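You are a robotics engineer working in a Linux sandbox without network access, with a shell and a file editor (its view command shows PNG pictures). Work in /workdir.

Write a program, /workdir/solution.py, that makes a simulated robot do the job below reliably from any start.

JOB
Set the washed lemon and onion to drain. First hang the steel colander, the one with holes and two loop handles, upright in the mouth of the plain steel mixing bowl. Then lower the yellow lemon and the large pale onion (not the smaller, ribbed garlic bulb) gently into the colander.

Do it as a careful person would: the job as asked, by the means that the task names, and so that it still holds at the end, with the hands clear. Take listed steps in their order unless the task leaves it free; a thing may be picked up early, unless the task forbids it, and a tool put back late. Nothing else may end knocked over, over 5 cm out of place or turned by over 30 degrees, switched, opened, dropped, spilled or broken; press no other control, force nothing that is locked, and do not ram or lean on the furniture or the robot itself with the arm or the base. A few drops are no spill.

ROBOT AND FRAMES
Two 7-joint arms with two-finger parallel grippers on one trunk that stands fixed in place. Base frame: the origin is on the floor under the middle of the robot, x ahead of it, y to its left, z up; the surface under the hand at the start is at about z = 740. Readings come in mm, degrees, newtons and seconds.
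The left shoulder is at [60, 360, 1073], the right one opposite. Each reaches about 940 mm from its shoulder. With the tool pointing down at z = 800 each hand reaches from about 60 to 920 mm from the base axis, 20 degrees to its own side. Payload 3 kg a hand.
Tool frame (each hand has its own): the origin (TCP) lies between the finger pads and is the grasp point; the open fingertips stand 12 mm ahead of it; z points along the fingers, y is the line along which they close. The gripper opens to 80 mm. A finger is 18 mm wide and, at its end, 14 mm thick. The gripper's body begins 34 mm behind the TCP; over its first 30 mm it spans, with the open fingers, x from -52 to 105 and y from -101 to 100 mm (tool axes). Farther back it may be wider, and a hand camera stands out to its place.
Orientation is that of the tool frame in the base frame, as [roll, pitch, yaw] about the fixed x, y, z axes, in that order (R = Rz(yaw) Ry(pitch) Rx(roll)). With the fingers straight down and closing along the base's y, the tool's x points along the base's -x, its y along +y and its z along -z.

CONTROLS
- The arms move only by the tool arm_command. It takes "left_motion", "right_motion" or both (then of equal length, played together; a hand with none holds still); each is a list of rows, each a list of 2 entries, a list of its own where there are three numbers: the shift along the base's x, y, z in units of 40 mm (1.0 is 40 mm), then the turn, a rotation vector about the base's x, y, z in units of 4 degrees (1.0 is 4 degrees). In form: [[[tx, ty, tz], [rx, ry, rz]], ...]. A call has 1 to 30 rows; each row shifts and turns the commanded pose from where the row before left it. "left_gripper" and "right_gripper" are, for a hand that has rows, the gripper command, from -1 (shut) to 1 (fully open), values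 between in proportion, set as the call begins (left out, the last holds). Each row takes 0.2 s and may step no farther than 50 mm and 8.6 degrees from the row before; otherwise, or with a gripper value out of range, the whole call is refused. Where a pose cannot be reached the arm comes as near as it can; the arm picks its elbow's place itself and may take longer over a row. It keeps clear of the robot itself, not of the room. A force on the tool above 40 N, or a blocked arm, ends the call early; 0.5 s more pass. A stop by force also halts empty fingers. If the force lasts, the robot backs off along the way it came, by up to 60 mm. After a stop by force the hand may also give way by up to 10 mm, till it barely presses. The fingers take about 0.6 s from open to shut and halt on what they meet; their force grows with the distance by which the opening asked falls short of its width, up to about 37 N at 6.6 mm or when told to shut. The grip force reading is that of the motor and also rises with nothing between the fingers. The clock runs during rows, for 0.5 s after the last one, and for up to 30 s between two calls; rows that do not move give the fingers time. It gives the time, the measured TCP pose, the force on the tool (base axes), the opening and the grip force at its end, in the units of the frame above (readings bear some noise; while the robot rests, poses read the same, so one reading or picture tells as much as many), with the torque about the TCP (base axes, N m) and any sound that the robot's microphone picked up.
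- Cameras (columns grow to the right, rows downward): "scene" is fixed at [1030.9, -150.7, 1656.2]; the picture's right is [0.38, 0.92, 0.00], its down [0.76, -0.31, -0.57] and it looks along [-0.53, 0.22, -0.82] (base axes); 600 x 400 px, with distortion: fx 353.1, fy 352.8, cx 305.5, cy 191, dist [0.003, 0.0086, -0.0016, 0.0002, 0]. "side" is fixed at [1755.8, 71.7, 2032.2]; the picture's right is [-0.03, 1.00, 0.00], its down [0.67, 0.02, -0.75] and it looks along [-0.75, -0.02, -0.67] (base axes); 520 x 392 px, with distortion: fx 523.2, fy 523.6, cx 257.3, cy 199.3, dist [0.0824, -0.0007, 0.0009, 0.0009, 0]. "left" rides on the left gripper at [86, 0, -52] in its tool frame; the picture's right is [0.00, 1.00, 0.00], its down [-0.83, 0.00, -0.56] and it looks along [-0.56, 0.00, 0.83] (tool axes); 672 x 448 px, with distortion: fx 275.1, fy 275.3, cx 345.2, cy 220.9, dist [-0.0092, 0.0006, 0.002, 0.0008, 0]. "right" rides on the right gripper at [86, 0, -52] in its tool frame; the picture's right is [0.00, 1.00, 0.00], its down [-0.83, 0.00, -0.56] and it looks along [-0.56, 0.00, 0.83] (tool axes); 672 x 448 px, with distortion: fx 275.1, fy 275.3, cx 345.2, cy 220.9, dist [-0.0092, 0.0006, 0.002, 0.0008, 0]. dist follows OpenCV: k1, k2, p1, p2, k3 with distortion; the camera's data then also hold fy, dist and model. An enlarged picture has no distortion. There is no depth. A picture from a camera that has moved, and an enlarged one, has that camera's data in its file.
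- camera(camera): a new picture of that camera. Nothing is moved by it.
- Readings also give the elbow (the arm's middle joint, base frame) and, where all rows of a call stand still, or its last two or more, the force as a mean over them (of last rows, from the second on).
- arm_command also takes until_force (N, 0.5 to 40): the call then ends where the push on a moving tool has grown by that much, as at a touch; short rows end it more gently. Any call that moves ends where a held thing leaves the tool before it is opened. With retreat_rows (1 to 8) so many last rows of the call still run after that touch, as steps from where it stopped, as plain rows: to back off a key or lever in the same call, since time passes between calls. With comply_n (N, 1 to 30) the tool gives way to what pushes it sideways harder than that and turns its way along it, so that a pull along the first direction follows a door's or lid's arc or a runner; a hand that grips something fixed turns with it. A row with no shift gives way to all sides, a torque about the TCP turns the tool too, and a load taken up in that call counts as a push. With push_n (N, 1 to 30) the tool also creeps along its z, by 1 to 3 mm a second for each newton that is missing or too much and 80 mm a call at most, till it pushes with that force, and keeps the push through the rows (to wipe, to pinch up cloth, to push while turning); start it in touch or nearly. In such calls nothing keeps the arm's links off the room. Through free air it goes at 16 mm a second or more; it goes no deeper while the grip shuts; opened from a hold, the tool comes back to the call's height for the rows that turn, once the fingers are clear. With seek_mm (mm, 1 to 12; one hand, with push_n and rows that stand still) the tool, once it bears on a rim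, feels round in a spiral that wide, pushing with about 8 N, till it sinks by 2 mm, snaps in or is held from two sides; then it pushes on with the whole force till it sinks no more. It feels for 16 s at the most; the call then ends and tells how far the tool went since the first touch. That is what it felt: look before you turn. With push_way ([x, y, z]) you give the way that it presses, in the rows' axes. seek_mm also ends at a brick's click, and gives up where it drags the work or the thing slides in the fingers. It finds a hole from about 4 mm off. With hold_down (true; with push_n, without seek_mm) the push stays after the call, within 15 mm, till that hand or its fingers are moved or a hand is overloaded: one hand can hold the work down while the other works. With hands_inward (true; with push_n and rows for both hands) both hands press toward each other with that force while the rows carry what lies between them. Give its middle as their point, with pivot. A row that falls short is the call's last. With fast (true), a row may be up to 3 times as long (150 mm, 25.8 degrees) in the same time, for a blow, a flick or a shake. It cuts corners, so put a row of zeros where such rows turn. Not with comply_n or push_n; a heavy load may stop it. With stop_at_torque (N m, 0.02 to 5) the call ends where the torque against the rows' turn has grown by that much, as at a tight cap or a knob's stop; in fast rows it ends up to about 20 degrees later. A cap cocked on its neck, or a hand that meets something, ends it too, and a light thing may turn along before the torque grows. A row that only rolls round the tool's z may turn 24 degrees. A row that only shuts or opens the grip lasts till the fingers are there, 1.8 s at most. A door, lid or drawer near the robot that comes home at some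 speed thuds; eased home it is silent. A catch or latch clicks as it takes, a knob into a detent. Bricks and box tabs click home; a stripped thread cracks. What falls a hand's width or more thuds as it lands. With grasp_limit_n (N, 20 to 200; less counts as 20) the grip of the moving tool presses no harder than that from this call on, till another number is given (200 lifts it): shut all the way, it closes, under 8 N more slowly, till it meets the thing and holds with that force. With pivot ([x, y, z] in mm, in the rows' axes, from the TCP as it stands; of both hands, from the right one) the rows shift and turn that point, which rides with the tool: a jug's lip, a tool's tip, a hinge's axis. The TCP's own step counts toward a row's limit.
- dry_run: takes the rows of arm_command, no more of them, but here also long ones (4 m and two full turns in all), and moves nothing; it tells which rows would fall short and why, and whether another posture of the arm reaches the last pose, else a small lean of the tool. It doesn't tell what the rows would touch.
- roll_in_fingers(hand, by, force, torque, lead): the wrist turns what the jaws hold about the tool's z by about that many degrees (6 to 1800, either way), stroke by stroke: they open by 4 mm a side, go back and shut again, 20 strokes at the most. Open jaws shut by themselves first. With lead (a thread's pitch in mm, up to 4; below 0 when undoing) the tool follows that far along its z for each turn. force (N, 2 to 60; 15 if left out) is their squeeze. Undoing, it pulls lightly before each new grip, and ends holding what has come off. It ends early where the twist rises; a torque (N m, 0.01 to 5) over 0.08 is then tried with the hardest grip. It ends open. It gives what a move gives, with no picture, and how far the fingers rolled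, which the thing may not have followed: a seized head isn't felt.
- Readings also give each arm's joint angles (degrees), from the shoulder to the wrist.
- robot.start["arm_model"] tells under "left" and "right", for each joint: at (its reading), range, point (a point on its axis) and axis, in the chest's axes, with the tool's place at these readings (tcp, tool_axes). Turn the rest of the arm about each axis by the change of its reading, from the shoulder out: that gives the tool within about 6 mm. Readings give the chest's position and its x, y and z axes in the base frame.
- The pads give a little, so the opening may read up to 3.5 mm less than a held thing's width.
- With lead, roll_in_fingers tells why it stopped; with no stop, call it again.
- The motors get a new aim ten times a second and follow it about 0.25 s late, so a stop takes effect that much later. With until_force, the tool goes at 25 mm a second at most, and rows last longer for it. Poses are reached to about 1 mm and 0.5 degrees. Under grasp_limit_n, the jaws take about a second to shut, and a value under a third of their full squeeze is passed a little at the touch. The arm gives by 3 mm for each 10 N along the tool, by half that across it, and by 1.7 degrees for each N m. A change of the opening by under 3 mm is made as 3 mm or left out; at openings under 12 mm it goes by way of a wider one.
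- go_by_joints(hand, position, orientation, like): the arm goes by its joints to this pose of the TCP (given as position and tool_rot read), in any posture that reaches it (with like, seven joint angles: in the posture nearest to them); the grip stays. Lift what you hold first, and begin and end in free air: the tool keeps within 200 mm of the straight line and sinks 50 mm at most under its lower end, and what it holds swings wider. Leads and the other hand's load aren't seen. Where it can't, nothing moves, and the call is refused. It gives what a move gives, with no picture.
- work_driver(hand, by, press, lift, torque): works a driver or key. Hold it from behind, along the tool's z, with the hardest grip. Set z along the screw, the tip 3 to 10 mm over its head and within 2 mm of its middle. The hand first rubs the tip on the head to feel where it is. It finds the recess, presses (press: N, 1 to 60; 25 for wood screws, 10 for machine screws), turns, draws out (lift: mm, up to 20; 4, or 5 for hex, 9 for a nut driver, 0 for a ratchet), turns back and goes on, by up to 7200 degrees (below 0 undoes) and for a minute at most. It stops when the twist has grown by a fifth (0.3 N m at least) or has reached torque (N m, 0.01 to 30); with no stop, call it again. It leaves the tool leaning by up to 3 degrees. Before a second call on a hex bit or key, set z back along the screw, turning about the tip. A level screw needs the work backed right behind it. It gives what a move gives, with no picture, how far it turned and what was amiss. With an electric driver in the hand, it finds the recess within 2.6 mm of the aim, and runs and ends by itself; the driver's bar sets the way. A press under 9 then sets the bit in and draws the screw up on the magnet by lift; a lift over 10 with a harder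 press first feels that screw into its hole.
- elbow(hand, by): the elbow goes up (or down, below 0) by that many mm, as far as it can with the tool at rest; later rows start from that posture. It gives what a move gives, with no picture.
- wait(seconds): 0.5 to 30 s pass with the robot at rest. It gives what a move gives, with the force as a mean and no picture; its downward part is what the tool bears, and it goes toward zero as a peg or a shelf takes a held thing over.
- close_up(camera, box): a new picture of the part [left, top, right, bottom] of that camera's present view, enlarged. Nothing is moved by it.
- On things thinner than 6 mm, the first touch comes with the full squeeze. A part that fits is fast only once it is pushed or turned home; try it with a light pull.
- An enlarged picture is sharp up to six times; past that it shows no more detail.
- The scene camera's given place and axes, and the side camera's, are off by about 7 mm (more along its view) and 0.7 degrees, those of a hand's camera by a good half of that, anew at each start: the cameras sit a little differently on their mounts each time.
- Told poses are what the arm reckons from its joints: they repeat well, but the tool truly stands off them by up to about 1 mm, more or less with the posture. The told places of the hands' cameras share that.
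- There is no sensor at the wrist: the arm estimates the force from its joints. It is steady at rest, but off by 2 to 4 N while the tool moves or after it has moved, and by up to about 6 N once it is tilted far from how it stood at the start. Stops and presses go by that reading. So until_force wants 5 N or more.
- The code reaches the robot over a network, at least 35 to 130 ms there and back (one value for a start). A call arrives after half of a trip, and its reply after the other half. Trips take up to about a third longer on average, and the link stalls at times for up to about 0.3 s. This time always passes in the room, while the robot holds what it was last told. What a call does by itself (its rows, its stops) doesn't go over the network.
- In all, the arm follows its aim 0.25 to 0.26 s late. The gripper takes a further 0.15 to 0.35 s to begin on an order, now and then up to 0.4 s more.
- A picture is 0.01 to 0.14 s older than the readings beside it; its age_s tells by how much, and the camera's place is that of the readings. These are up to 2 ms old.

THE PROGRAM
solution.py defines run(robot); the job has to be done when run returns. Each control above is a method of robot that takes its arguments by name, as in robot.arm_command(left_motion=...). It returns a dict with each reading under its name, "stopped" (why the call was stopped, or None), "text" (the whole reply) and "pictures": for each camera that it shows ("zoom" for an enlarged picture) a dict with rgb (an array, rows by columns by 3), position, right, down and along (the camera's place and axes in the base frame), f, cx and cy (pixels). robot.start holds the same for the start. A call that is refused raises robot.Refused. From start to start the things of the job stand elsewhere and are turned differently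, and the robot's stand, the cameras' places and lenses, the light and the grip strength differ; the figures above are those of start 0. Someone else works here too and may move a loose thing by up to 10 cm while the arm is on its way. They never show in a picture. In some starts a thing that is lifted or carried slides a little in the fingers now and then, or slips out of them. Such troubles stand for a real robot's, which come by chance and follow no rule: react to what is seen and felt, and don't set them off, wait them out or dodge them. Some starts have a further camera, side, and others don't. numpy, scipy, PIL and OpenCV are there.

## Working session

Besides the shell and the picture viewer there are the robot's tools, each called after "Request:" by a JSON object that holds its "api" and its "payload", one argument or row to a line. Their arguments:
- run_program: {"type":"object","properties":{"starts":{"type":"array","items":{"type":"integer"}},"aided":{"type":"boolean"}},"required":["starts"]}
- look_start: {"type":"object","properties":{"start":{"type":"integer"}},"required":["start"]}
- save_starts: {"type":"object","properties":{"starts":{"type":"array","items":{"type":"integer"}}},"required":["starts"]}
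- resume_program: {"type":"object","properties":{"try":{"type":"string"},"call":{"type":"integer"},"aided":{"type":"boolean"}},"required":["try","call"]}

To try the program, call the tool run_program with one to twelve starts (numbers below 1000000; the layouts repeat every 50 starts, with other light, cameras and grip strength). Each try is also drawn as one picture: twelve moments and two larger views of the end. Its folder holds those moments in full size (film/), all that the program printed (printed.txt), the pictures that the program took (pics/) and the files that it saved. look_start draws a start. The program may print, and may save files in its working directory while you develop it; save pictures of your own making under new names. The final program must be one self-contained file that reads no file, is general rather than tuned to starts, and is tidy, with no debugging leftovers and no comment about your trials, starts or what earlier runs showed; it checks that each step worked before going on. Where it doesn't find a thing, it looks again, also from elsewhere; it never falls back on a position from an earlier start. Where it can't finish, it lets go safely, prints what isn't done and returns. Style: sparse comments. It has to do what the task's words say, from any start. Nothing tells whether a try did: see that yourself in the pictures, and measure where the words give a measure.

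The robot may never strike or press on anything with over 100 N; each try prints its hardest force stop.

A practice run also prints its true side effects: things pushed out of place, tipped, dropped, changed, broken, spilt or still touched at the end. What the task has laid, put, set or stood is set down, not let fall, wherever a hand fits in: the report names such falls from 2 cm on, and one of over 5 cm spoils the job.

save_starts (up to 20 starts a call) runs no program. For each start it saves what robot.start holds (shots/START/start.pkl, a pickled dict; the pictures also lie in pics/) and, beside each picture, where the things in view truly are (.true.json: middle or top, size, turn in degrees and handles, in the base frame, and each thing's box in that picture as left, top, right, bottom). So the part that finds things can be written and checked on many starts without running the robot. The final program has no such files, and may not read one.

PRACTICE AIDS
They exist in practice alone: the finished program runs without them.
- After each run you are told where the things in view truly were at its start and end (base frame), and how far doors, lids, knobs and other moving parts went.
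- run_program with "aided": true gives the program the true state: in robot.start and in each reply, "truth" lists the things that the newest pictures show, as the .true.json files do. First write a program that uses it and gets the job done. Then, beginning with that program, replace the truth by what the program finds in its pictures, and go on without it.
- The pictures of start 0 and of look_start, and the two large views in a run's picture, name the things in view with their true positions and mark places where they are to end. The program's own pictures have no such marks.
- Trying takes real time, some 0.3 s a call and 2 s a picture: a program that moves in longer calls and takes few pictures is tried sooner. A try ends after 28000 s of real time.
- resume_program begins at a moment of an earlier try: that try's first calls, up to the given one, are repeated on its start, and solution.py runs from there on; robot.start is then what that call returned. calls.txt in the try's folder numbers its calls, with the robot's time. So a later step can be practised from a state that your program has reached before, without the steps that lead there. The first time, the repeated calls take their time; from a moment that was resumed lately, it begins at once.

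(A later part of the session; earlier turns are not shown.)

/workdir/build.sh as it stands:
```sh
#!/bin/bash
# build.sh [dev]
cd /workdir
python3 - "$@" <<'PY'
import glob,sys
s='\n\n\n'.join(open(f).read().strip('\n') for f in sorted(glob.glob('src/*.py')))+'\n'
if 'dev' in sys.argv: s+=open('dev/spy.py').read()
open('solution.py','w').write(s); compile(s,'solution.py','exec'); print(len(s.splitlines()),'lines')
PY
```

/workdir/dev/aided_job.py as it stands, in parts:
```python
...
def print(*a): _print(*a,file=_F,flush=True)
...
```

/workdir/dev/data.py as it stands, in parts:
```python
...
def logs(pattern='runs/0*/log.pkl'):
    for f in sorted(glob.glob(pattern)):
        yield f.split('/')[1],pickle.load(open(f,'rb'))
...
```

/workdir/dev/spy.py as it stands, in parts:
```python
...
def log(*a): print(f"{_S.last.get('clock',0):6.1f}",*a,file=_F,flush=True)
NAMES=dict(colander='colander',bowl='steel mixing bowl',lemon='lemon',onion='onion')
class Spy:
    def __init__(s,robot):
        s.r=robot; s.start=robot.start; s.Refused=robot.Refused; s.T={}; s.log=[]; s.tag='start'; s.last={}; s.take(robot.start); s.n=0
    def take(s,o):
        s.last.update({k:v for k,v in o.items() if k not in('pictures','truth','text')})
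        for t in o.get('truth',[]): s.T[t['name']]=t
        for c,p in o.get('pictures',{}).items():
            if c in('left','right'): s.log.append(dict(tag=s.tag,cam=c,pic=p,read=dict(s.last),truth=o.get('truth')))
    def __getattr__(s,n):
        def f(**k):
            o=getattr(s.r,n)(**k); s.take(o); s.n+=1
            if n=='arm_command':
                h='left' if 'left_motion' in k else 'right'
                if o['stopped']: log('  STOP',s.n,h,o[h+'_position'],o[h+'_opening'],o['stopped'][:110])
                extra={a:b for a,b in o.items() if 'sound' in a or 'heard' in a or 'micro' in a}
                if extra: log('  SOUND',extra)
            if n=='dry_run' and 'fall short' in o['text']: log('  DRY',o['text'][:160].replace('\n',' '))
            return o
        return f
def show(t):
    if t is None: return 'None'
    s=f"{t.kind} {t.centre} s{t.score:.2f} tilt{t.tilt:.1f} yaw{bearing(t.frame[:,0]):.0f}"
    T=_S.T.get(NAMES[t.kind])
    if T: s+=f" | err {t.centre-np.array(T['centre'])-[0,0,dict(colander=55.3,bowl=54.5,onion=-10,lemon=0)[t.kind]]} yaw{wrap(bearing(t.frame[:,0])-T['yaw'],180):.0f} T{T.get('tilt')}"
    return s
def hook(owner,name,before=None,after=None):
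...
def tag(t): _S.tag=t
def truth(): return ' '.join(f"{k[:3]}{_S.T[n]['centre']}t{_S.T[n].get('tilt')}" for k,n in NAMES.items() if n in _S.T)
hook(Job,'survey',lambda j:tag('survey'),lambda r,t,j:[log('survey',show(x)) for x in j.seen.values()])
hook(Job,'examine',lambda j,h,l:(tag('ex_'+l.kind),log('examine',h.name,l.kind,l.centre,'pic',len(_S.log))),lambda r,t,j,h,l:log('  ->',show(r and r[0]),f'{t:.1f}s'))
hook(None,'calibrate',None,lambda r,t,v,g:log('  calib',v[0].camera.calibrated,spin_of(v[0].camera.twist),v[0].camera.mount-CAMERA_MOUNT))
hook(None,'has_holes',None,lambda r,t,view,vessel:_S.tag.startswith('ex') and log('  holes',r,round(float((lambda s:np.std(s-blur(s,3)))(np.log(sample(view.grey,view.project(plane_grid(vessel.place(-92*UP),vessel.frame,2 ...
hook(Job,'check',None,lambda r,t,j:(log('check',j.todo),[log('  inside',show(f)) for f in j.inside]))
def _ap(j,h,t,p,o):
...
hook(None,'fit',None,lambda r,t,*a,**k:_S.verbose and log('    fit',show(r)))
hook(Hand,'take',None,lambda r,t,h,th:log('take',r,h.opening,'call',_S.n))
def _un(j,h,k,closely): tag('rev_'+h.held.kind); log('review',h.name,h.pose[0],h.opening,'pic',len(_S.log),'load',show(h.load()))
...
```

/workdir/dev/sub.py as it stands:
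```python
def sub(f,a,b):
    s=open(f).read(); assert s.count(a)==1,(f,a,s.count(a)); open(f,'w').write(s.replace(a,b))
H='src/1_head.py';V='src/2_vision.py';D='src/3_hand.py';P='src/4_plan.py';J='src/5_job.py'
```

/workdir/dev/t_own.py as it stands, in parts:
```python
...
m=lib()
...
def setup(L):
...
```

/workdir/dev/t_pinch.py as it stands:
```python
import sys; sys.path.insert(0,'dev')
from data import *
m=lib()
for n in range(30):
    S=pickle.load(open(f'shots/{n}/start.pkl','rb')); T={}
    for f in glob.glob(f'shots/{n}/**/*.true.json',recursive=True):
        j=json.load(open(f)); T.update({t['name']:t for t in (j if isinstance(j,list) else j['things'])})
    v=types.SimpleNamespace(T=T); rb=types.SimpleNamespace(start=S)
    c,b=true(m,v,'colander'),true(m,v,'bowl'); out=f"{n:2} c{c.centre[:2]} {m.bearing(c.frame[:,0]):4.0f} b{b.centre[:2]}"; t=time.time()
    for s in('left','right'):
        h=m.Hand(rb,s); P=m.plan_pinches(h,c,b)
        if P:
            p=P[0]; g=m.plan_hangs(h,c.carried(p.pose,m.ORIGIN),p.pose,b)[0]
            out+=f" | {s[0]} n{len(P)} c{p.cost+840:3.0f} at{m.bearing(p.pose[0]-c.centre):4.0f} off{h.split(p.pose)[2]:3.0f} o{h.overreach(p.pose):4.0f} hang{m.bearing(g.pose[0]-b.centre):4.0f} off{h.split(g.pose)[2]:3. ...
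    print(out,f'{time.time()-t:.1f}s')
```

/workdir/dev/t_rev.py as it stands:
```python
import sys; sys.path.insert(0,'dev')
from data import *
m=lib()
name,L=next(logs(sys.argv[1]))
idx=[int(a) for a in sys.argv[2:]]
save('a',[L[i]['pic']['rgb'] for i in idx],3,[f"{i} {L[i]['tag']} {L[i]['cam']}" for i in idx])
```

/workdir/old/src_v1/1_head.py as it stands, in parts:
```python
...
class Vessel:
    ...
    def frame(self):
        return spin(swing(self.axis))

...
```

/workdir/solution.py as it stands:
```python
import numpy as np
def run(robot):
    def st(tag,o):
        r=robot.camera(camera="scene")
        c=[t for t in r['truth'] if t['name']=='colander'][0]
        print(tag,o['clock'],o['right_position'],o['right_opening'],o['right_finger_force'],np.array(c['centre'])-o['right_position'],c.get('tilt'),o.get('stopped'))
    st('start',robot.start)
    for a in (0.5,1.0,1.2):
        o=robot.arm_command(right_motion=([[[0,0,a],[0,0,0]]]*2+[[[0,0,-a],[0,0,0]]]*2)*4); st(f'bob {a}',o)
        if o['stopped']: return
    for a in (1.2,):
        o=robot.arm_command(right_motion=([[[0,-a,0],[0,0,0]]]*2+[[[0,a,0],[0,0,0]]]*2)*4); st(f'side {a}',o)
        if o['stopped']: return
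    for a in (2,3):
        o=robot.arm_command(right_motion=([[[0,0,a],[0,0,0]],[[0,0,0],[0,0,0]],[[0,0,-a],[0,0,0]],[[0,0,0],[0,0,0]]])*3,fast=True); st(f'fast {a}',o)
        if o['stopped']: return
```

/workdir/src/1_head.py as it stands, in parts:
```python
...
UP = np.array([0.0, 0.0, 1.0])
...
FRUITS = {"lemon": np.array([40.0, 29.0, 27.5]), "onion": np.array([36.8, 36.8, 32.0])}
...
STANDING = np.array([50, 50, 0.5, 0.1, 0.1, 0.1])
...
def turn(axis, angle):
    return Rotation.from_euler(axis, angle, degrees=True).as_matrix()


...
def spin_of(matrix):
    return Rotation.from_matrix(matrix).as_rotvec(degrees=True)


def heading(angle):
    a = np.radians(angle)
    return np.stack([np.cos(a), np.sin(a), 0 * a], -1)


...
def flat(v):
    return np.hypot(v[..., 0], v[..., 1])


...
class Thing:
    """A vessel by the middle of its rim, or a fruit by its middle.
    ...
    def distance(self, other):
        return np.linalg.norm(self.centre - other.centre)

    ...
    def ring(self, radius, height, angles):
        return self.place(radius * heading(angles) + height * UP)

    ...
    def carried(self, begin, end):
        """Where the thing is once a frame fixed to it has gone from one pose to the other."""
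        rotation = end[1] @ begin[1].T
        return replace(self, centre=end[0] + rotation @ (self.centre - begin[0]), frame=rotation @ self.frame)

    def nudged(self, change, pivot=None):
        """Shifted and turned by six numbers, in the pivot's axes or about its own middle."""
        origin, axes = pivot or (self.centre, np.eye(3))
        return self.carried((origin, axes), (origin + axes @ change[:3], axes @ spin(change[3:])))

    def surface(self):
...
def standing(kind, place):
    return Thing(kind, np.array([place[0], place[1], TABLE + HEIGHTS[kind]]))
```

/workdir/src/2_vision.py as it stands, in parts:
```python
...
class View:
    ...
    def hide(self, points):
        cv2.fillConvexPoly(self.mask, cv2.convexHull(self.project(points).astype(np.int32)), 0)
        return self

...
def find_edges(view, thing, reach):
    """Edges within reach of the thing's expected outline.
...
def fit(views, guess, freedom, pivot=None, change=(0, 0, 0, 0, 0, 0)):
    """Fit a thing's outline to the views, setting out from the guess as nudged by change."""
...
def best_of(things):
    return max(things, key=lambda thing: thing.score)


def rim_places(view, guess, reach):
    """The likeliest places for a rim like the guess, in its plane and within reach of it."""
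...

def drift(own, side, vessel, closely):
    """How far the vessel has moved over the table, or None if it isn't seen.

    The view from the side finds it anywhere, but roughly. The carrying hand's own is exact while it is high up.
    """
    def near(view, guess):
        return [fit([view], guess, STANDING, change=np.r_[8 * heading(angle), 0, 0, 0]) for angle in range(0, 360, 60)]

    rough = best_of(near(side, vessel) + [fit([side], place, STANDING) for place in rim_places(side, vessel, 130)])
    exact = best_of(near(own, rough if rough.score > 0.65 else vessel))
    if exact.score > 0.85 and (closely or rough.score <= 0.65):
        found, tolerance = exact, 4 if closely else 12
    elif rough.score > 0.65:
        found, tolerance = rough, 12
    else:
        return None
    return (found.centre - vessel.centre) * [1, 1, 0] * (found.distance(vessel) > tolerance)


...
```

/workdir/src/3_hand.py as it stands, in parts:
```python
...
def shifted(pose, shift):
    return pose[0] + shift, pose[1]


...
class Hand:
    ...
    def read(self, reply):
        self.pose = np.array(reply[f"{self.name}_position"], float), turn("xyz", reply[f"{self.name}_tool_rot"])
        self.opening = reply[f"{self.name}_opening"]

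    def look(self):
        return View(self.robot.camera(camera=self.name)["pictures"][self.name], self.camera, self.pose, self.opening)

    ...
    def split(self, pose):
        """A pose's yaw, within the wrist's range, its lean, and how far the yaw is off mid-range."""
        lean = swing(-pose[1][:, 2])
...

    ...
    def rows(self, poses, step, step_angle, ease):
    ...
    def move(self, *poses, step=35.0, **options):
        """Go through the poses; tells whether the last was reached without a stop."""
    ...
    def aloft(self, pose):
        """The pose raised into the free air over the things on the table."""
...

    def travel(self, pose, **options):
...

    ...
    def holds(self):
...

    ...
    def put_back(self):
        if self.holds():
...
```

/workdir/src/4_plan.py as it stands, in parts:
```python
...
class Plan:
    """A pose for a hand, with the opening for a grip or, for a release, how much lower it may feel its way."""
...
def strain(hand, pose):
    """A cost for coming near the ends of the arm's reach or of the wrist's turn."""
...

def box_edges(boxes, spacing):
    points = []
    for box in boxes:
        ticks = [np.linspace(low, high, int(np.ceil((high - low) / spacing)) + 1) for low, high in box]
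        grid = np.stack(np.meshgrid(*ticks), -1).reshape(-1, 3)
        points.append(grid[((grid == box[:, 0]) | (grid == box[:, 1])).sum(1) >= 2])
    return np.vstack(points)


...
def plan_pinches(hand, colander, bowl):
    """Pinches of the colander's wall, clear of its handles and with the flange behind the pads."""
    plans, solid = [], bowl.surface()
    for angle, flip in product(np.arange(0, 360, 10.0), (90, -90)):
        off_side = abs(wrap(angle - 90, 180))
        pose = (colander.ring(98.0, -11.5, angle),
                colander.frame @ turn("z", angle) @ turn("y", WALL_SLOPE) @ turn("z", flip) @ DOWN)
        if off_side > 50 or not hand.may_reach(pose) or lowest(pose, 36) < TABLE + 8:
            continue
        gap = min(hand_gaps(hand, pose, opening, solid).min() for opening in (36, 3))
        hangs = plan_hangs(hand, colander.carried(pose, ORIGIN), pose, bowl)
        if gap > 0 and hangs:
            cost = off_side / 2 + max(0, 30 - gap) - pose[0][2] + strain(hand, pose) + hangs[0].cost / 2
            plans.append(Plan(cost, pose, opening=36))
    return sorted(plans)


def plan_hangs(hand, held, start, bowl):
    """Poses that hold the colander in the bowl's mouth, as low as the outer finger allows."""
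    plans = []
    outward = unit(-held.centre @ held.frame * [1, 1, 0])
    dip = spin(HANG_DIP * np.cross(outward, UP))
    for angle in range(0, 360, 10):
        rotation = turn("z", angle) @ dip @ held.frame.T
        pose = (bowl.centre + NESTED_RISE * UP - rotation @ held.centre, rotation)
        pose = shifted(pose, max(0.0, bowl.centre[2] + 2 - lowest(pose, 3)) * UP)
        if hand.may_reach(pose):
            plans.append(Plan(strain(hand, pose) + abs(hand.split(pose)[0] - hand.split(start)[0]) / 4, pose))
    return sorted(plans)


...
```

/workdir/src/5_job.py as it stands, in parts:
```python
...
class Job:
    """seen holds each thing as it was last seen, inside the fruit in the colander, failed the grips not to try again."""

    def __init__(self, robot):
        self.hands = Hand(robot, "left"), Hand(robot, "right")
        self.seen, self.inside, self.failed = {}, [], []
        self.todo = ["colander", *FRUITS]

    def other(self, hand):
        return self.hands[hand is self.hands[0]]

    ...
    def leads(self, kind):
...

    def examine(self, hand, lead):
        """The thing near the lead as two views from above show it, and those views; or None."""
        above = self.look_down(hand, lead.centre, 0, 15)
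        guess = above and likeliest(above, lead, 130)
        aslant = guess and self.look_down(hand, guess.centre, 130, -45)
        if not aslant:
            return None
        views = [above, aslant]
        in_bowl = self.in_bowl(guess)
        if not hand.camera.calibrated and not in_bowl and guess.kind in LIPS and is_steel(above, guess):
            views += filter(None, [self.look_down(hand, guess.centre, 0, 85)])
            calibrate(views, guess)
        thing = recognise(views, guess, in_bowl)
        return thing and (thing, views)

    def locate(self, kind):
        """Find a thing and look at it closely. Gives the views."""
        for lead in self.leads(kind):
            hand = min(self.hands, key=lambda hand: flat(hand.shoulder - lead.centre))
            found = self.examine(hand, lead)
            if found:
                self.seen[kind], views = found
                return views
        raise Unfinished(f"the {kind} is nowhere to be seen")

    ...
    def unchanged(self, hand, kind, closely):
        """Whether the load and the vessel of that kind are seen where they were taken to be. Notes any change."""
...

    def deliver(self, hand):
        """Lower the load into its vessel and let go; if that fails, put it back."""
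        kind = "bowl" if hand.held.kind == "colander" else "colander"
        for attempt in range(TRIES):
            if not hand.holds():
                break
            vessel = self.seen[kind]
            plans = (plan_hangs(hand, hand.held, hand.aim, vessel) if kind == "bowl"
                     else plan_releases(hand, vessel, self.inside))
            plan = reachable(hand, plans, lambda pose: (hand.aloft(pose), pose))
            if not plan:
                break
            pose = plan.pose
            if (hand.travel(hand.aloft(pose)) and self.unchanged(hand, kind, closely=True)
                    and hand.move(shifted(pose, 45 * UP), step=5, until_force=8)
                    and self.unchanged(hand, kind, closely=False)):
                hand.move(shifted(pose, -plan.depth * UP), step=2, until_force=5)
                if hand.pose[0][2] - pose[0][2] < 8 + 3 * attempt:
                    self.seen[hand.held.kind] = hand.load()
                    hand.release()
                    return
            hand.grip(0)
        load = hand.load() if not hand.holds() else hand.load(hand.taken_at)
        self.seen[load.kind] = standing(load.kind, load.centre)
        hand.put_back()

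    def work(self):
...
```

```bash
cd /workdir && for d in runs/01[2346]_*; do [ -f $d/dev.txt ] && grep -B1 -E "DRIFT|SLID" $d/dev.txt | cut -c1-150 | sed "s|^|$(basename $d) |"; done; echo; for d in runs/01[2346]_*; do [ -f $d/dev.txt ] && grep -B4 -E "^ *[0-9.]+ +-> None" $d/dev.txt | grep -E "approach|examine|fit|None" | cut -c1-150 | sed "s|^|$(basename $d) |"; done
```

```text
012_start0   41.1 approach left colander [371.2 200.1 840.4] yaw-90 lean[ -0. -12.] pic 10
012_start0   43.8     fit colander [469.4 200.7 852.1] s1.00 tilt0.0 yaw90 | err [-0.6  0.7  0.8] yaw0 T0
012_start0   48.5     fit colander [456.5 183.  852. ] s0.12 tilt0.0 yaw90 | err [44.5 54.   0.7] yaw-1 T0
012_start0   48.5   -> None
012_start10   42.2 approach left colander [421.  149.6 840.2] yaw-90 lean[ -0. -12.] pic 10
012_start10   45.2     fit colander [518.7 150.9 851.7] s1.00 tilt0.0 yaw90 | err [-1.3  0.9  0.4] yaw-0 T0
012_start10   49.9     fit colander [516.8 161.8 851.7] s0.27 tilt0.0 yaw90 | err [-29.2 -57.2   0.4] yaw1 T0
012_start10   49.9   -> None
012_start3   24.7 examine left colander [419.2 231.3 846.8] pic 7
012_start3   43.0   -> None 1.5s
012_start3   43.0 examine left colander [419.2 231.3 846.8] pic 10
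012_start3   58.2   -> None 1.4s
012_start3   65.3 examine left colander [419.3 231.4 847.2] pic 14
012_start3   77.9   -> None 1.4s
012_start3   77.9 examine right colander [456.1 -91.7 865.7] pic 17
012_start3   91.1   -> None 0.9s
012_start3   94.1 examine right colander [ 457.7 -111.7  868.5] pic 20
012_start3  101.3   -> None 0.9s
012_start3  101.3 examine right colander [ 256.2 -185.1  851.6] pic 22
012_start3  109.0   -> None 0.8s
012_start3  128.8 examine left colander [418.3 235.6 851.5] pic 27
012_start3  142.8   -> None 1.4s
012_start3  158.9 approach left colander [584.  701.  821.7] yaw-80 lean[  2.2 -14.6] pic 33
012_start3  163.1     fit colander [675.5 722.1 837.7] s0.44 tilt2.8 yaw100 | err [256.5 488.1 -13.6] yaw15 T0
012_start3  163.1   -> None
012_start3  178.9 approach left colander [584.4 724.4 830.8] yaw-94 lean[ -3.8 -12.1] pic 37
012_start3  183.7     fit colander [673.9 722.1 842.6] s0.27 tilt3.0 yaw86 | err [254.9 488.1  -8.7] yaw1 T0
012_start3  183.7   -> None
012_start3  192.9 approach left colander [600.5 665.6 830. ] yaw-58 lean[  4.2 -11.6] pic 40
012_start3  199.1     fit colander [675.5 719.6 841.5] s0.34 tilt2.7 yaw102 | err [256.5 485.6  -9.8] yaw17 T0
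012_start3  199.1   -> None
012_start3  200.0 examine left colander [683.3 718.  841.5] pic 41
012_start3  208.1   -> None 1.0s
012_start3  215.9 approach left colander [587.2 701.  828.4] yaw100 lean[ -0.2 -13.3] pic 45
012_start3  219.2     fit colander [678.6 713.5 841.7] s0.40 tilt2.7 yaw100 | err [259.6 479.5  -9.6] yaw15 T0
012_start3  219.2   -> None
012_start3  220.2 examine left colander [683.4 718.5 841.8] pic 46
012_start3  228.1   -> None 1.0s
012_start3  228.1 examine left colander [683.4 718.5 841.8] pic 48
012_start3  235.9   -> None 1.0s
012_start3  247.6 approach left colander [323.6 224.5 847.7] yaw-86 lean[-2.7 -8.2] pic 53
012_start3  253.3     fit colander [418.8 237.4 852.4] s0.39 tilt5.2 yaw84 | err [-0.2  3.4  1.1] yaw-1 T0
012_start3  253.3   -> None
012_start3  261.7 approach left colander [331.9 191.3 849.2] yaw-66 lean[ 1.5 -7.3] pic 56
012_start3  267.1     fit colander [418.8 235.1 852.8] s0.37 tilt4.9 yaw84 | err [-0.2  1.1  1.5] yaw-1 T0
012_start3  267.1   -> None
012_start5   41.5 approach left colander [299.2 169.6 839.9] yaw-88 lean[  0.4 -12. ] pic 10
012_start5   45.2     fit colander [396.2 173.7 851.4] s1.00 tilt0.0 yaw92 | err [-0.8  0.7  0.1] yaw1 T0
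012_start5   47.9   -> None
012_start7   40.8 approach left colander [371.8 200.4 840. ] yaw-90 lean[  0. -12.] pic 10
012_start7   43.5     fit colander [469.4 200.8 851.6] s1.00 tilt0.0 yaw90 | err [-0.6  0.8  0.3] yaw0 T0
012_start7   48.1     fit colander [453.1 176.3 851.6] s0.13 tilt0.0 yaw90 | err [15.1 63.3  0.3] yaw-0 T0
012_start7   48.1   -> None
013_start12   42.6 approach left colander [321.1 185.6 840. ] yaw-90 lean[ -0. -12.] pic 10
013_start12   46.2     fit colander [419.2 186.6 851.8] s1.00 tilt0.0 yaw90 | err [0.2 0.6 0.5] yaw1 T0
013_start12   49.7   -> None
013_start13   40.3 approach left colander [421.3 249.6 840.1] yaw-90 lean[  0. -12.] pic 10
013_start13   42.7     fit colander [518.6 250.1 851.5] s1.00 tilt0.0 yaw90 | err [-1.4  0.1  0.2] yaw0 T0
013_start13   47.4     fit colander [514.8 263.6 851.5] s0.12 tilt0.0 yaw90 | err [ 23.8 -28.4   0.2] yaw0 T0
013_start13   47.4   -> None
013_start13   83.0 examine left colander [488.8 293.3 851.5] pic 18
013_start13   89.8   -> None 0.9s
013_start13   89.8 examine left colander [488.8 293.3 851.5] pic 20
013_start13   96.4   -> None 0.8s
013_start13  104.9 examine right colander [ 481.  -215.5  869.6] pic 24
013_start13  111.3   -> None 1.0s
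013_start13  117.5 examine right colander [ 486.4 -208.7  851.5] pic 27
013_start13  127.7   -> None 1.0s
013_start13  131.2 examine right colander [ 488.8 -214.5  852.2] pic 30
013_start13  137.8   -> None 1.0s
013_start13  146.9 examine right colander [ 482.1 -224.1  853.3] pic 34
013_start13  153.9   -> None 0.9s
013_start13  153.9 examine right colander [ 481.9 -224.1  853.1] pic 36
013_start13  162.2   -> None 0.9s
013_start13  172.3 examine right colander [ 476.7 -220.4  865.5] pic 40
013_start13  179.5   -> None 0.9s
013_start14   42.1 approach left colander [332.8 216.9 840.4] yaw-78 lean[  2.5 -11.7] pic 10
013_start14   45.8     fit colander [429.3 237.5 851.9] s1.00 tilt0.0 yaw92 | err [0.3 0.5 0.6] yaw0 T0
013_start14   49.2   -> None
013_start16   39.4 approach left colander [322.8 217.  840.2] yaw-64 lean[  5.3 -10.8] pic 10
013_start16   43.1     fit colander [409.7 260.  851.7] s1.00 tilt0.0 yaw76 | err [-1.3  1.   0.4] yaw-1 T0
013_start16   47.0   -> None
013_start16   55.5 approach left colander [353.  339.2 840.2] yaw36 lean[-9.7 -7.1] pic 13
013_start16   58.2     fit colander [410.3 260.1 851.5] s0.98 tilt0.0 yaw76 | err [-0.7  1.1  0.2] yaw-1 T0
013_start16   60.4   -> None
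013_start16   68.7 approach left colander [350.1 337.4 840.1] yaw-142 lean[-9.5 -7.4] pic 16
013_start16   76.0     fit colander [411.3 260.1 851.6] s0.98 tilt0.0 yaw78 | err [0.3 1.1 0.3] yaw1 T0
013_start16   77.8   -> None
013_start3   42.8 approach left colander [324.1 210.3 840. ] yaw-76 lean[  2.9 -11.6] pic 10
013_start3   47.2     fit colander [418.5 234.9 851.5] s1.00 tilt0.0 yaw84 | err [-0.5  0.9  0.2] yaw-1 T0
013_start3   50.2   -> None
013_start9   43.0 approach left colander [421.5 250.6 839.8] yaw-90 lean[  0. -12.] pic 10
013_start9   45.5     fit colander [519.5 250.2 851. ] s0.98 tilt0.0 yaw90 | err [-0.5  0.2 -0.3] yaw0 T0
013_start9   50.2     fit colander [514.7 251.3 851. ] s0.19 tilt0.0 yaw90 | err [-11.3 -88.7  -0.3] yaw-0 T0
013_start9   50.2   -> None
014_start13   45.2 approach right colander [421.4 249.7 840.1] yaw90 lean[  0. -12.] pic 10
014_start13   50.0     fit colander [519.9 250.  851.7] s1.00 tilt0.0 yaw90 | err [-0.1 -0.   0.4] yaw-0 T0
014_start13   54.7     fit colander [526.9 244.7 851.7] s0.18 tilt0.0 yaw90 | err [46.9 60.7  0.4] yaw-1 T0
014_start13   54.7   -> None
014_start24   47.8 approach right colander [527.9 144.7 840.1] yaw90 lean[-0. 12.] pic 10
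014_start24   52.4     fit colander [430.1 145.6 851.6] s1.00 tilt0.0 yaw90 | err [ 0.1 -0.4  0.3] yaw0 T0
014_start24   58.0     fit colander [433.9 147.3 851.6] s0.23 tilt0.0 yaw90 | err [18.9 68.3  0.3] yaw0 T0
014_start24   58.0   -> None
```

```bash
cd /workdir && cat > dev/t_ownload.py <<'E'
import sys; sys.path.insert(0,'dev')
from t_own import *
import re
for name,L in logs(sys.argv[1]):
    C,A=setup(L)
    for i,v in enumerate(A):
        if v is None or v.tag!='rev_colander' or v.read[v.cam+'_opening']>20: continue
        pose=v.pose
        # nominal pinch
        best=None
        for s in (1,-1):
            R=m.turn('y',m.WALL_SLOPE)@m.turn('z',90*s)@m.DOWN
            c=m.Thing('colander',np.zeros(3)); load=c.carried((c.ring(98.,-11.5,0.),R),pose)
            if best is None or load.tilt<best.tilt: best=load
        load=best; f=m.fit([v],load,m.PINCHED,pose); out=f"{name} z{pose[0][2]:.0f} s{f.score:.2f} share{m.find_edges(v,f,5)[3]:.2f} d{f.distance(load):.1f} a{np.linalg.norm(m.spin_of(f.frame@load.frame.T)):.1f} |"
        for ch in ([0,0,8,0,0,0],[0,0,0,8,0,0],[0,0,0,-8,0,0],[0,0,0,0,8,0],[0,0,0,0,-8,0],[0,0,0,0,20,0],[0,0,0,20,0,0],[0,0,0,-20,0,0],[15,0,0,0,0,0]):
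            g0=load.nudged(np.array(ch,float),pose); g=m.fit([v],g0,m.PINCHED,pose)
            out+=f" {g.score:.2f}/{g.distance(g0):.0f}/{np.linalg.norm(m.spin_of(g.frame@g0.frame.T)):.0f}"
        print(out); break
E
python3 dev/t_ownload.py 'runs/014*/log.pkl'; python3 dev/t_rev.py runs/014_start20/log.pkl 13 14 15 16 25 26 27 28
```

```text
014_start13 z996 s0.64 share0.39 d5.5 a5.2 | 0.68/3/2 0.87/4/5 0.27/6/2 0.67/4/9 0.57/4/3 0.08/1/1 0.54/6/11 0.19/5/3 0.54/3/1
014_start16 z996 s0.92 share0.32 d6.6 a2.5 | 0.90/2/4 0.32/2/8 0.56/9/4 0.74/3/7 0.57/3/4 0.21/2/1 0.15/6/3 0.29/3/4 0.83/3/3
014_start17 z995 s0.58 share0.32 d4.2 a4.9 | 0.63/4/2 0.54/3/4 0.28/6/4 0.68/3/8 0.68/5/9 0.08/2/3 0.54/4/5 0.13/2/2 0.49/4/1
014_start18 z996 s0.94 share0.27 d3.0 a0.7 | 0.91/3/2 0.41/7/6 0.46/3/7 0.70/3/6 0.67/2/5 0.03/2/2 0.12/1/1 0.29/6/10 0.86/3/1
014_start19 z995 s0.77 share0.33 d2.2 a0.6 | 0.73/4/2 0.54/3/4 0.20/3/1 0.77/2/9 0.66/1/5 0.11/2/3 0.54/5/8 0.12/11/5 0.58/3/1
014_start20 z996 s0.78 share0.27 d1.9 a0.9 | 0.85/4/2 0.20/2/1 0.33/3/4 0.94/2/9 0.97/3/7 0.12/5/4 0.08/8/9 0.46/6/7 0.83/3/1
014_start21 z995 s0.40 share0.38 d5.7 a5.4 | 0.74/5/2 0.62/4/4 0.17/4/5 0.58/3/8 0.67/4/5 0.03/1/1 0.62/5/9 0.09/3/4 0.58/3/1
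014_start22 z996 s0.83 share0.33 d1.5 a0.3 | 0.84/5/2 0.54/1/5 0.24/2/2 0.83/2/8 0.54/5/1 0.03/0/2 0.46/5/6 0.10/3/7 0.72/5/1
014_start23 z995 s0.69 share0.29 d3.7 a1.0 | 0.63/3/3 0.50/4/5 0.20/5/2 0.56/2/8 0.71/4/7 0.08/1/4 0.37/4/5 0.08/4/2 0.52/3/1
014_start24 z996 s0.95 share0.34 d3.9 a1.1 | 0.90/3/2 0.37/5/5 0.54/3/5 0.78/3/9 0.45/3/4 0.16/5/2 0.15/9/3 0.54/4/9 0.72/3/1
014_start25 z996 s0.40 share0.25 d2.5 a0.7 | 0.45/3/2 0.33/2/4 0.27/4/3 0.40/2/9 0.33/1/4 0.06/2/1 0.33/4/5 0.10/5/7 0.41/3/1
014_start26 z997 s0.94 share0.29 d2.5 a0.6 | 0.86/3/2 0.46/3/1 0.23/4/2 0.94/2/8 0.54/1/2 0.06/0/1 0.46/4/4 0.16/8/9 0.88/4/1
```

View /workdir/view/a.png

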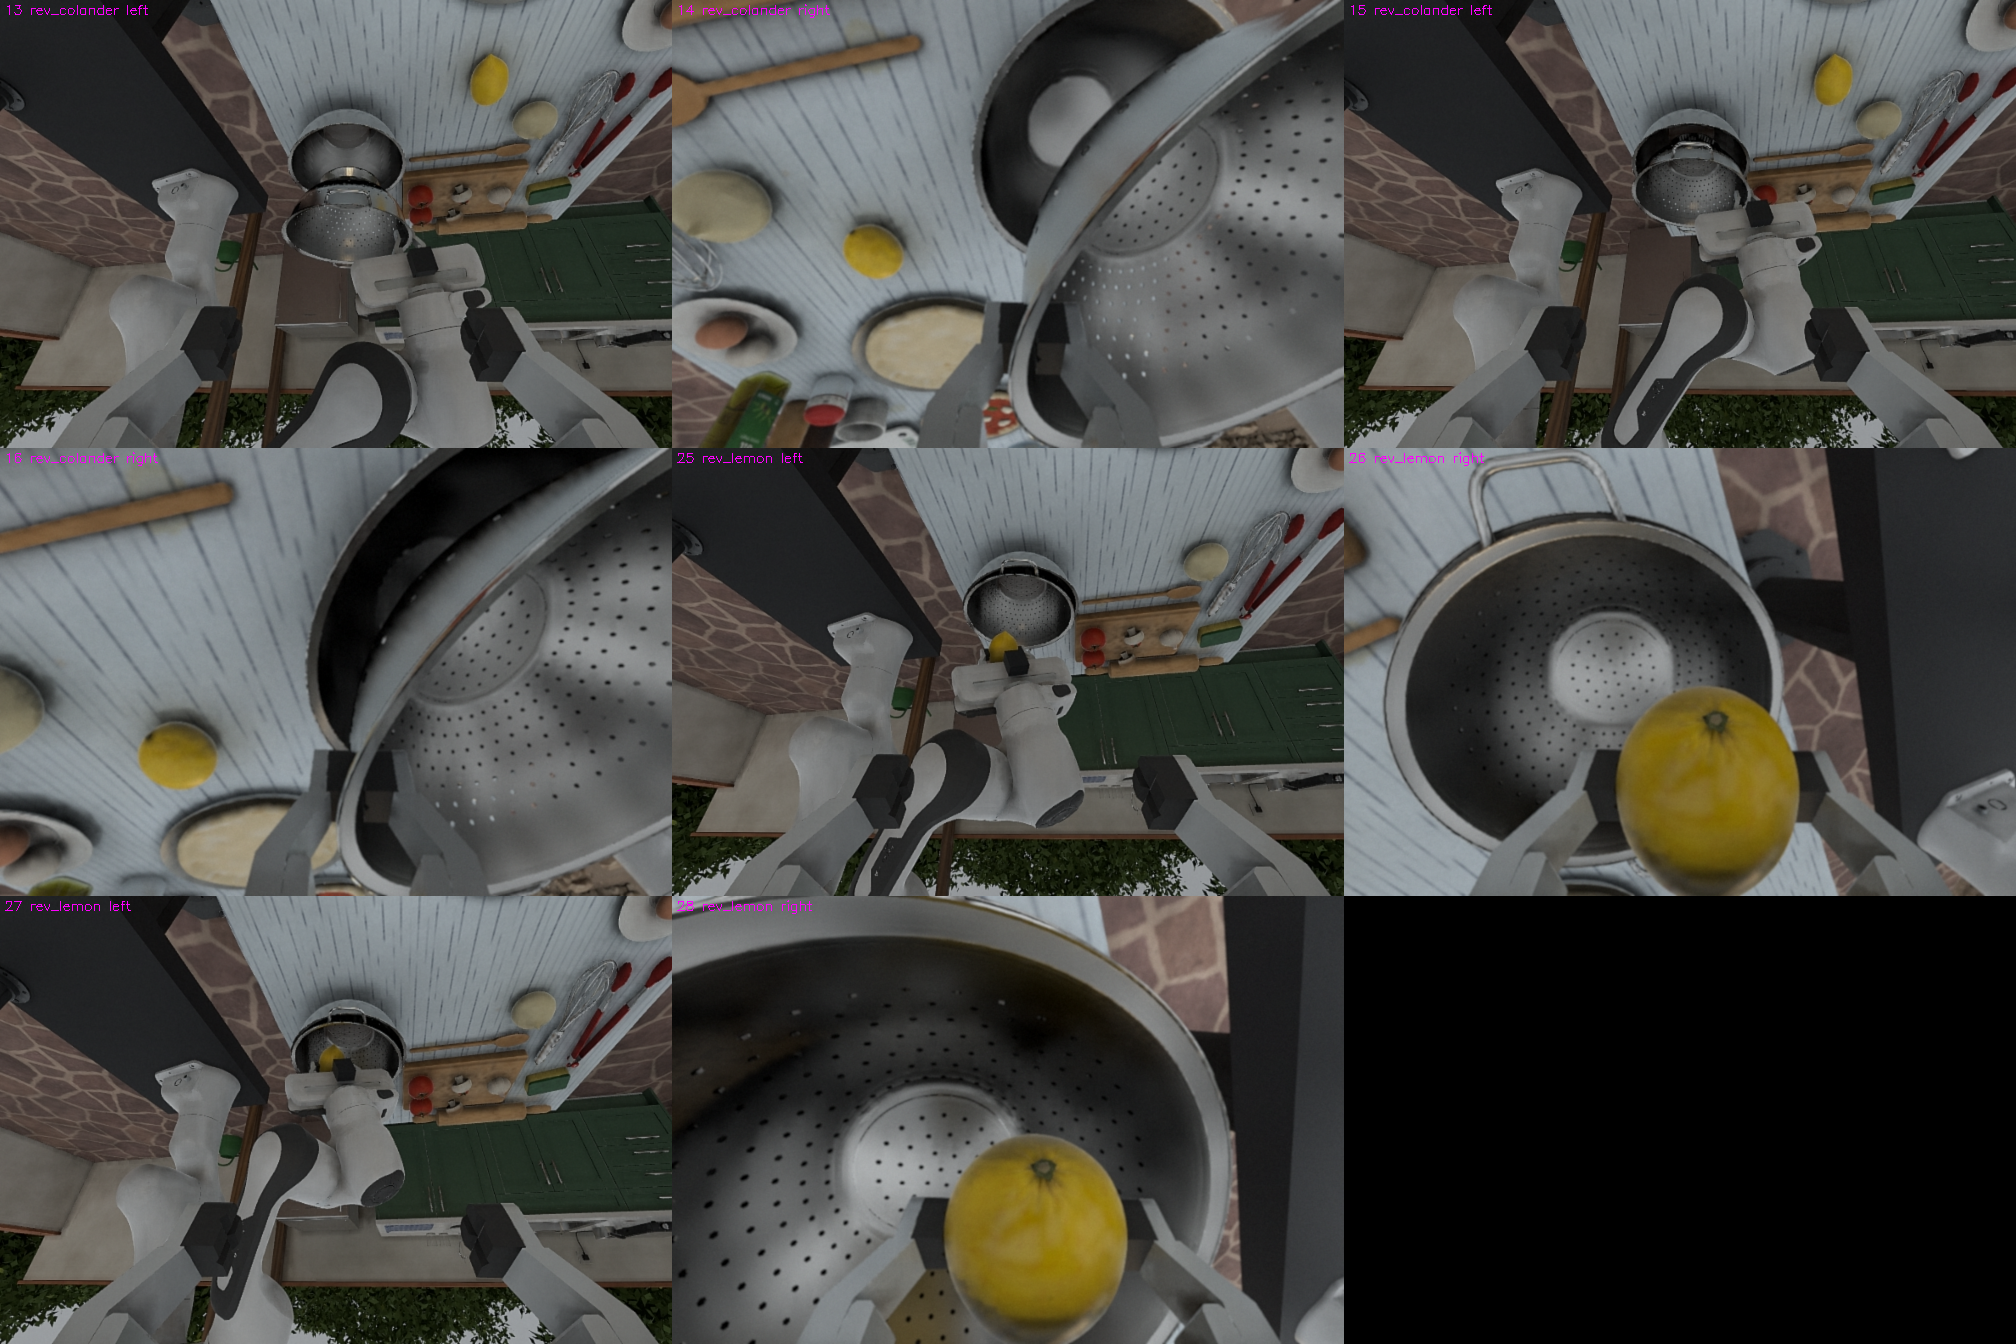

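```bash
cd /workdir && python3 - <<'E'
import sys; sys.path.insert(0,'dev')
from sub import *
sub(V,'''def drift(own, side, vessel, closely):
    """How far the vessel has moved over the table, or None if it isn't seen.

    The view from the side finds it anywhere, but roughly. The carrying hand's own is exact while it is high up.
    """
    def near(view, guess):
        return [fit([view], guess, STANDING, change=np.r_[8 * heading(angle), 0, 0, 0]) for angle in range(0, 360, 60)]

    rough = best_of(near(side, vessel) + [fit([side], place, STANDING) for place in rim_places(side, vessel, 130)])
    exact = best_of(near(own, rough if rough.score > 0.65 else vessel))
''','''def refit(view, vessel):
    return best_of(fit([view], vessel, STANDING, change=np.r_[8 * heading(angle), 0, 0, 0]) for angle in range(0, 360, 60))


def in_place(view, vessel):
    found = refit(view, vessel)
    return found.score > 0.85 and found.distance(vessel) < 4


def drift(own, side, vessel, closely):
    """How far the vessel has moved over the table, or None if it isn't seen.

    The view from the side finds it anywhere, but roughly. The carrying hand's own is exact while it is high up.
    """
    rough = best_of([refit(side, vessel)] + [fit([side], place, STANDING) for place in rim_places(side, vessel, 130)])
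    exact = refit(own, rough if rough.score > 0.65 else vessel)
''')
sub(P,'''def box_edges(''','''def overhang(pose):
    """A cost for holding the colander by a side that is near the table's front edge."""
    return max(0.0, 480 - pose[0][0]) / 4


def box_edges(''')
sub(P,'''            cost = off_side / 2 + max(0, 30 - gap) - pose[0][2] + strain(hand, pose) + hangs[0].cost / 2
''','''            cost = off_side / 2 + max(0, 30 - gap) - pose[0][2] + strain(hand, pose) + overhang(pose) + hangs[0].cost / 2
''')
sub(P,'''            plans.append(Plan(strain(hand, pose) + abs(hand.split(pose)[0] - hand.split(start)[0]) / 4, pose))
''','''            swivel = abs(hand.split(pose)[0] - hand.split(start)[0])
            plans.append(Plan(strain(hand, pose) + overhang(pose) + swivel / 4, pose))
''')
sub(J,'''    """seen holds each thing as it was last seen, inside the fruit in the colander, failed the grips not to try again."""
''','''    """The two hands and what they know.

    seen holds each thing as it was last seen, inside the fruit in the colander, and failed the grips not to try again.
    bowl_place is where the bowl stood before a falling colander could knock it.
    """
''')
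sub(J,'''        self.todo = ["colander", *FRUITS]
''','''        self.todo = ["colander", *FRUITS]
        self.bowl_place = None
''')
sub(J,'''    def examine(self, hand, lead):
        """The thing near the lead as two views from above show it, and those views; or None."""
''','''    def examine(self, lead):
        """Note the thing near the lead as two views from above show it. Gives those views, or None if it isn't there."""
        hand = min(self.hands, key=lambda hand: flat(hand.shoulder - lead.centre))
''')
sub(J,'''        return thing and (thing, views)
''','''        if thing:
            self.seen[thing.kind] = thing
        return thing and views
''')
sub(J,'''        for lead in self.leads(kind):
            hand = min(self.hands, key=lambda hand: flat(hand.shoulder - lead.centre))
            found = self.examine(hand, lead)
            if found:
                self.seen[kind], views = found
                return views
''','''        for lead in self.leads(kind):
            views = self.examine(lead)
            if views:
                return views
''')
sub(J,'''    def deliver(self, hand):
        """Lower the load into its vessel and let go; if that fails, put it back."""
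''','''    def draw_bowl_back(self, hand):
        """Slide a knocked bowl back to its place by the colander that the hand holds in it."""
        back = np.zeros(3) if self.bowl_place is None else (self.bowl_place - self.seen["bowl"].centre) * [1, 1, 0]
        if flat(back) > 25:
            begin = hand.pose[0]
            hand.move(shifted(hand.aim, back), step=4, until_force=15)
            self.seen["bowl"] = standing("bowl", self.seen["bowl"].centre + hand.pose[0] - begin)

    def deliver(self, hand):
        """Lower the load into its vessel and let go; if that fails, put it back."""
''')
sub(J,'''            if (hand.travel(hand.aloft(pose)) and self.unchanged(hand, kind, closely=True)
                    and hand.move(shifted(pose, 45 * UP), step=5, until_force=8)
                    and self.unchanged(hand, kind, closely=False)):
''','''            if (hand.travel(hand.aloft(pose))
                    and (in_place(hand.look().hide(hand.load().surface()), vessel) or self.unchanged(hand, kind, True))
                    and hand.move(shifted(pose, 30 * UP), step=5, until_force=8)
                    and self.unchanged(hand, kind, False)):
''')
sub(J,'''                    self.seen[hand.held.kind] = hand.load()
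''','''                    if kind == "bowl":
                        self.draw_bowl_back(hand)
                    self.seen[hand.held.kind] = hand.load()
''')
sub(J,'''        load = hand.load() if not hand.holds() else hand.load(hand.taken_at)
        self.seen[load.kind] = standing(load.kind, load.centre)
        hand.put_back()
''','''        dropped = not hand.holds()
        load = hand.load() if dropped else hand.load(hand.taken_at)
        self.seen[load.kind] = standing(load.kind, load.centre)
        hand.put_back()
        if kind == "bowl":
            if dropped and self.bowl_place is None:
                self.bowl_place = self.seen["bowl"].centre
            self.examine(self.seen["bowl"])
''')
S='dev/spy.py'
sub(S,'''hook(Job,'examine',lambda j,h,l:(tag('ex_'+l.kind),log('examine',h.name,l.kind,l.centre,'pic',len(_S.log))),lambda r,t,j,h,l:log('  ->',show(r and r[0]),f'{t:.1f}s'))''',
'''hook(Job,'examine',lambda j,l:(tag('ex_'+l.kind),log('examine',l.kind,l.centre,'pic',len(_S.log))),lambda r,t,j,l:log('  ->',show(r and j.seen[l.kind]),f'{t:.1f}s'))
hook(None,'in_place',None,lambda r,t,v,x:log('in_place',r,f'{t:.1f}s'))
hook(Job,'draw_bowl_back',None,lambda r,t,j,h:j.bowl_place is not None and log('DRAWN',j.bowl_place,j.seen['bowl'].centre,h.pose[0]))''')
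sub(S,'''hook(Hand,'take',None,lambda r,t,h,th:log('take',r,h.opening,'call',_S.n))''','''def _tk(r,t,h,th):
    log('take',r,h.opening,'call',_S.n,'force',_S.last[h.name+'_finger_force']); tag('carry_'+th.kind)
    if r and th.kind in EMU: _S.slip=(h,_S.last['clock']+np.random.default_rng().uniform(*EMU.pop(th.kind)))
hook(Hand,'take',None,_tk)''')
sub(S,'''            o=getattr(s.r,n)(**k); s.take(o); s.n+=1
''','''            if n=='arm_command' and s.slip and s.slip[0].held:
                h,when=s.slip; key=h.name+'_motion'; rows=k.get(key); left=(when-s.last['clock'])/0.2
                if left<len(rows or k.get('left_motion') or k.get('right_motion'))+2:
                    s.slip=None; still=[[[0,0,0],[0,0,0]]]; i=int(np.clip(left,0,len(rows or [0])))
                    if rows and i: s.r.arm_command(**{**k,key:rows[:i]})
                    wide=14 if h.held.kind=='colander' else min(80,h.opening+7)
                    o=s.r.arm_command(**{key:((rows or [])[i:i+4]+still*6)[:6],h.name+'_gripper':wide/40-1})
                    o=s.r.arm_command(**{key:still*5,h.name+'_gripper':-1}); s.take(o); s.n+=3
                    log('  EMULATED SLIP',h.held.kind,o[h.name+'_position'],o[h.name+'_opening'])
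                    if rows: o['stopped']='emulated'; return o
            o=getattr(s.r,n)(**k); s.take(o); s.n+=1
''')
sub(S,'''class Spy:
''','''EMU={}
ONLY_HANG=False
class Spy:
    slip=None
''')
sub(S,'''hook(Job,'check',None,lambda r,t,j:(log('check',j.todo),[log('  inside',show(f)) for f in j.inside]))''','''def _ck(r,t,j):
    log('check',j.todo,truth()); [log('  inside',show(f)) for f in j.inside]
    if ONLY_HANG and 'colander' not in j.todo: j.todo=[]
hook(Job,'check',None,_ck)''')
s=open('build.sh').read()
s=s.replace("if 'dev' in sys.argv: s+=open('dev/spy.py').read()","if 'dev' in sys.argv: s+=open('dev/spy.py').read()+''.join(a+'\\n' for a in sys.argv[2:])")
open('build.sh','w').write(s)
E
python3 dev/t_pinch.py; ./build.sh dev "EMU={'colander':(1,14)}" "ONLY_HANG=True"; tail -4 solution.py
```

```text
 0 c[470. 200.]   90 b[ 417. -159.] | l n22 c  3 at  -0 off 28 o-228 hang  -0 off  4 o -90 | r n24 c 13 at -20 off 21 o -57 hang -20 off  5 o-184 0.4s
 1 c[570. 200.]   90 b[ 522. -141.] | l n30 c  6 at  -0 off 30 o-132 hang  20 off 15 o -61 | r n19 c 11 at 180 off  9 o-131 hang 180 off 14 o -74 0.5s
 2 c[470. 200.]   90 b[ 457. -225.] | l n22 c  7 at  -0 off 28 o-228 hang  20 off 23 o -53 | r n24 c 13 at -20 off 21 o -58 hang -20 off 13 o-207 0.4s
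 3 c[419. 234.]  -95 b[ 455. -106.] | l n17 c  4 at  -5 off 34 o-197 hang  -0 off  2 o -99 | r n26 c  8 at -15 off 21 o -58 hang -20 off  1 o-238 0.4s
 4 c[520. 200.]   90 b[ 504. -224.] | l n30 c  9 at  -0 off 29 o-180 hang  40 off 40 o -65 | r n20 c 23 at -40 off 38 o -66 hang -40 off  3 o-226 0.4s
 5 c[397. 173.]   91 b[ 422. -157.] | l n18 c  2 at   1 off 21 o-191 hang  -0 off  3 o -88 | r n28 c  2 at   1 off  5 o -85 hang  -0 off 21 o-213 0.5s
 6 c[509. 163.]   84 b[ 590. -120.] | l n30 c 10 at  -6 off 30 o-176 hang  40 off 30 o -59 | r n23 c 12 at -16 off 13 o -44 hang -20 off  7 o-120 0.5s
 7 c[470. 200.]   90 b[ 462. -171.] | l n22 c  4 at  -0 off 28 o-228 hang  10 off 11 o -68 | r n24 c 13 at -20 off 21 o -57 hang -20 off  8 o-224 0.4s
 8 c[570. 150.]   90 b[ 528. -342.] | l n30 c 12 at 180 off 18 o-106 hang 160 off  4 o -62 | r n19 c 12 at 180 off  6 o-172 hang 120 off 29 o-100 0.4s
 9 c[520. 250.]   90 b[493. -88.] | l n32 c  3 at  -0 off 34 o-191 hang  -0 off  5 o -82 | r n18 c 27 at 180 off 14 o-114 hang 180 off  6 o -83 0.5s
10 c[520. 150.]   90 b[ 478. -134.] | l n30 c  2 at  -0 off 24 o-166 hang  -0 off  1 o -64 | r n22 c 14 at -20 off 16 o -52 hang -20 off  4 o-231 0.5s
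11 c[412. 134.]   80 b[ 469. -155.] | l n20 c  4 at -10 off 27 o-230 hang  -0 off  0 o -56 | r n29 c  2 at -10 off 12 o-124 hang -10 off 15 o-234 0.5s
12 c[419. 186.]   89 b[ 426. -183.] | l n19 c  3 at  -1 off 25 o-209 hang  -0 off  4 o -66 | r n28 c  2 at  -1 off  6 o -64 hang  -0 off 24 o-207 0.4s
13 c[520. 250.]   90 b[ 481. -215.] | l n32 c  8 at  -0 off 34 o-191 hang  30 off 31 o -65 | r n18 c 30 at 180 off 14 o-114 hang  90 off 75 o-182 0.4s
14 c[429. 237.]  -88 b[ 430. -196.] | l n17 c  4 at   2 off 29 o-202 hang  -0 off  5 o -54 | r n22 c 14 at -18 off 24 o -55 hang -20 off  9 o-186 0.4s
15 c[468. 313.]  176 b[ 540. -120.] | l n33 c  8 at  86 off 34 o-106 hang  80 off 73 o-191 | r n20 c 16 at -84 off 93 o-121 hang -80 off 51 o-192 0.5s
16 c[411. 259.]   77 b[ 402. -308.] | l n17 c 13 at -13 off 43 o-185 hang  30 off 40 o -49 | r n27 c  9 at -23 off 31 o -62 hang -20 off 23 o-145 0.4s
17 c[520. 200.]   90 b[ 468. -180.] | l n30 c  5 at  -0 off 29 o-180 hang  10 off 11 o -57 | r n20 c 23 at -30 off 28 o -43 hang -30 off  0 o-213 0.5s
18 c[402. 191.]   90 b[ 490. -120.] | l n19 c  2 at  -0 off 24 o-191 hang  -0 off  3 o -64 | r n28 c  2 at  -0 off  6 o -70 hang  -0 off 21 o-191 0.5s
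19 c[420. 200.]   90 b[ 370. -195.] | l n19 c  4 at  -0 off 26 o-205 hang  -0 off  9 o -94 | r n27 c  6 at  -0 off  6 o -52 hang  -0 off 23 o-151 0.4s
20 c[423. 165.]   87 b[ 471. -219.] | l n20 c  8 at  -3 off 25 o-222 hang  30 off 32 o -69 | r n28 c  2 at  -3 off  6 o -80 hang  -0 off 30 o-240 0.4s
21 c[485. 407.]   84 b[ 467. -165.] | l n25 c  7 at  -6 off 55 o-236 hang  -0 off  1 o -51 | r n4 c 58 at-136 off 26 o -57 hang-100 off111 o -67 0.3s
22 c[469. 233.]   -4 b[ 471. -139.] | l n35 c  9 at  86 off 45 o -97 hang  80 off 78 o-234 | r n26 c 15 at -84 off 89 o-181 hang -80 off 51 o-120 0.6s
23 c[409. 273.]  100 b[ 401. -111.] | l n18 c  3 at  10 off 26 o-171 hang  10 off 11 o-153 | r n21 c 22 at -20 off 29 o -46 hang -20 off  1 o-186 0.4s
24 c[430. 146.]   90 b[ 433. -229.] | l n20 c  5 at  -0 off 20 o-233 hang  20 off 25 o -67 | r n28 c  2 at  -0 off  2 o -84 hang  -0 off 29 o-201 0.4s
25 c[478.  34.]  168 b[ 484. -257.] | l n40 c  9 at  78 off 61 o-164 hang  80 off 85 o-143 | r n41 c 11 at  78 off 75 o-107 hang  80 off101 o-182 0.6s
26 c[491.  65.]  180 b[ 459. -186.] | l n39 c 11 at  90 off 70 o-137 hang  80 off 82 o-211 | r n40 c 13 at  90 off 84 o -91 hang  80 off 92 o-198 0.7s
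27 c[471. 121.]   83 b[ 478. -245.] | l n31 c 10 at  -7 off 26 o-194 hang  40 off 43 o -69 | r n28 c  2 at  -7 off  5 o -83 hang -10 off 24 o-235 0.5s
28 c[451. 161.]   88 b[ 463. -129.] | l n21 c  3 at  -2 off 25 o-232 hang  -0 off  1 o -78 | r n28 c  2 at  -2 off  4 o -62 hang  -0 off 20 o-219 0.5s
29 c[470. 150.]   90 b[ 454. -246.] | l n29 c  7 at  -0 off 23 o-213 hang  30 off 34 o -62 | r n28 c  4 at  -0 off  0 o -52 hang  -0 off 32 o-217 0.5s
1190 lines
    finally:
        log('END',_S.n,'calls',len(_S.log),'pics',truth()); pickle.dump(_S.log,open('log.pkl','wb'))
EMU={'colander':(1,14)}
ONLY_HANG=True
```

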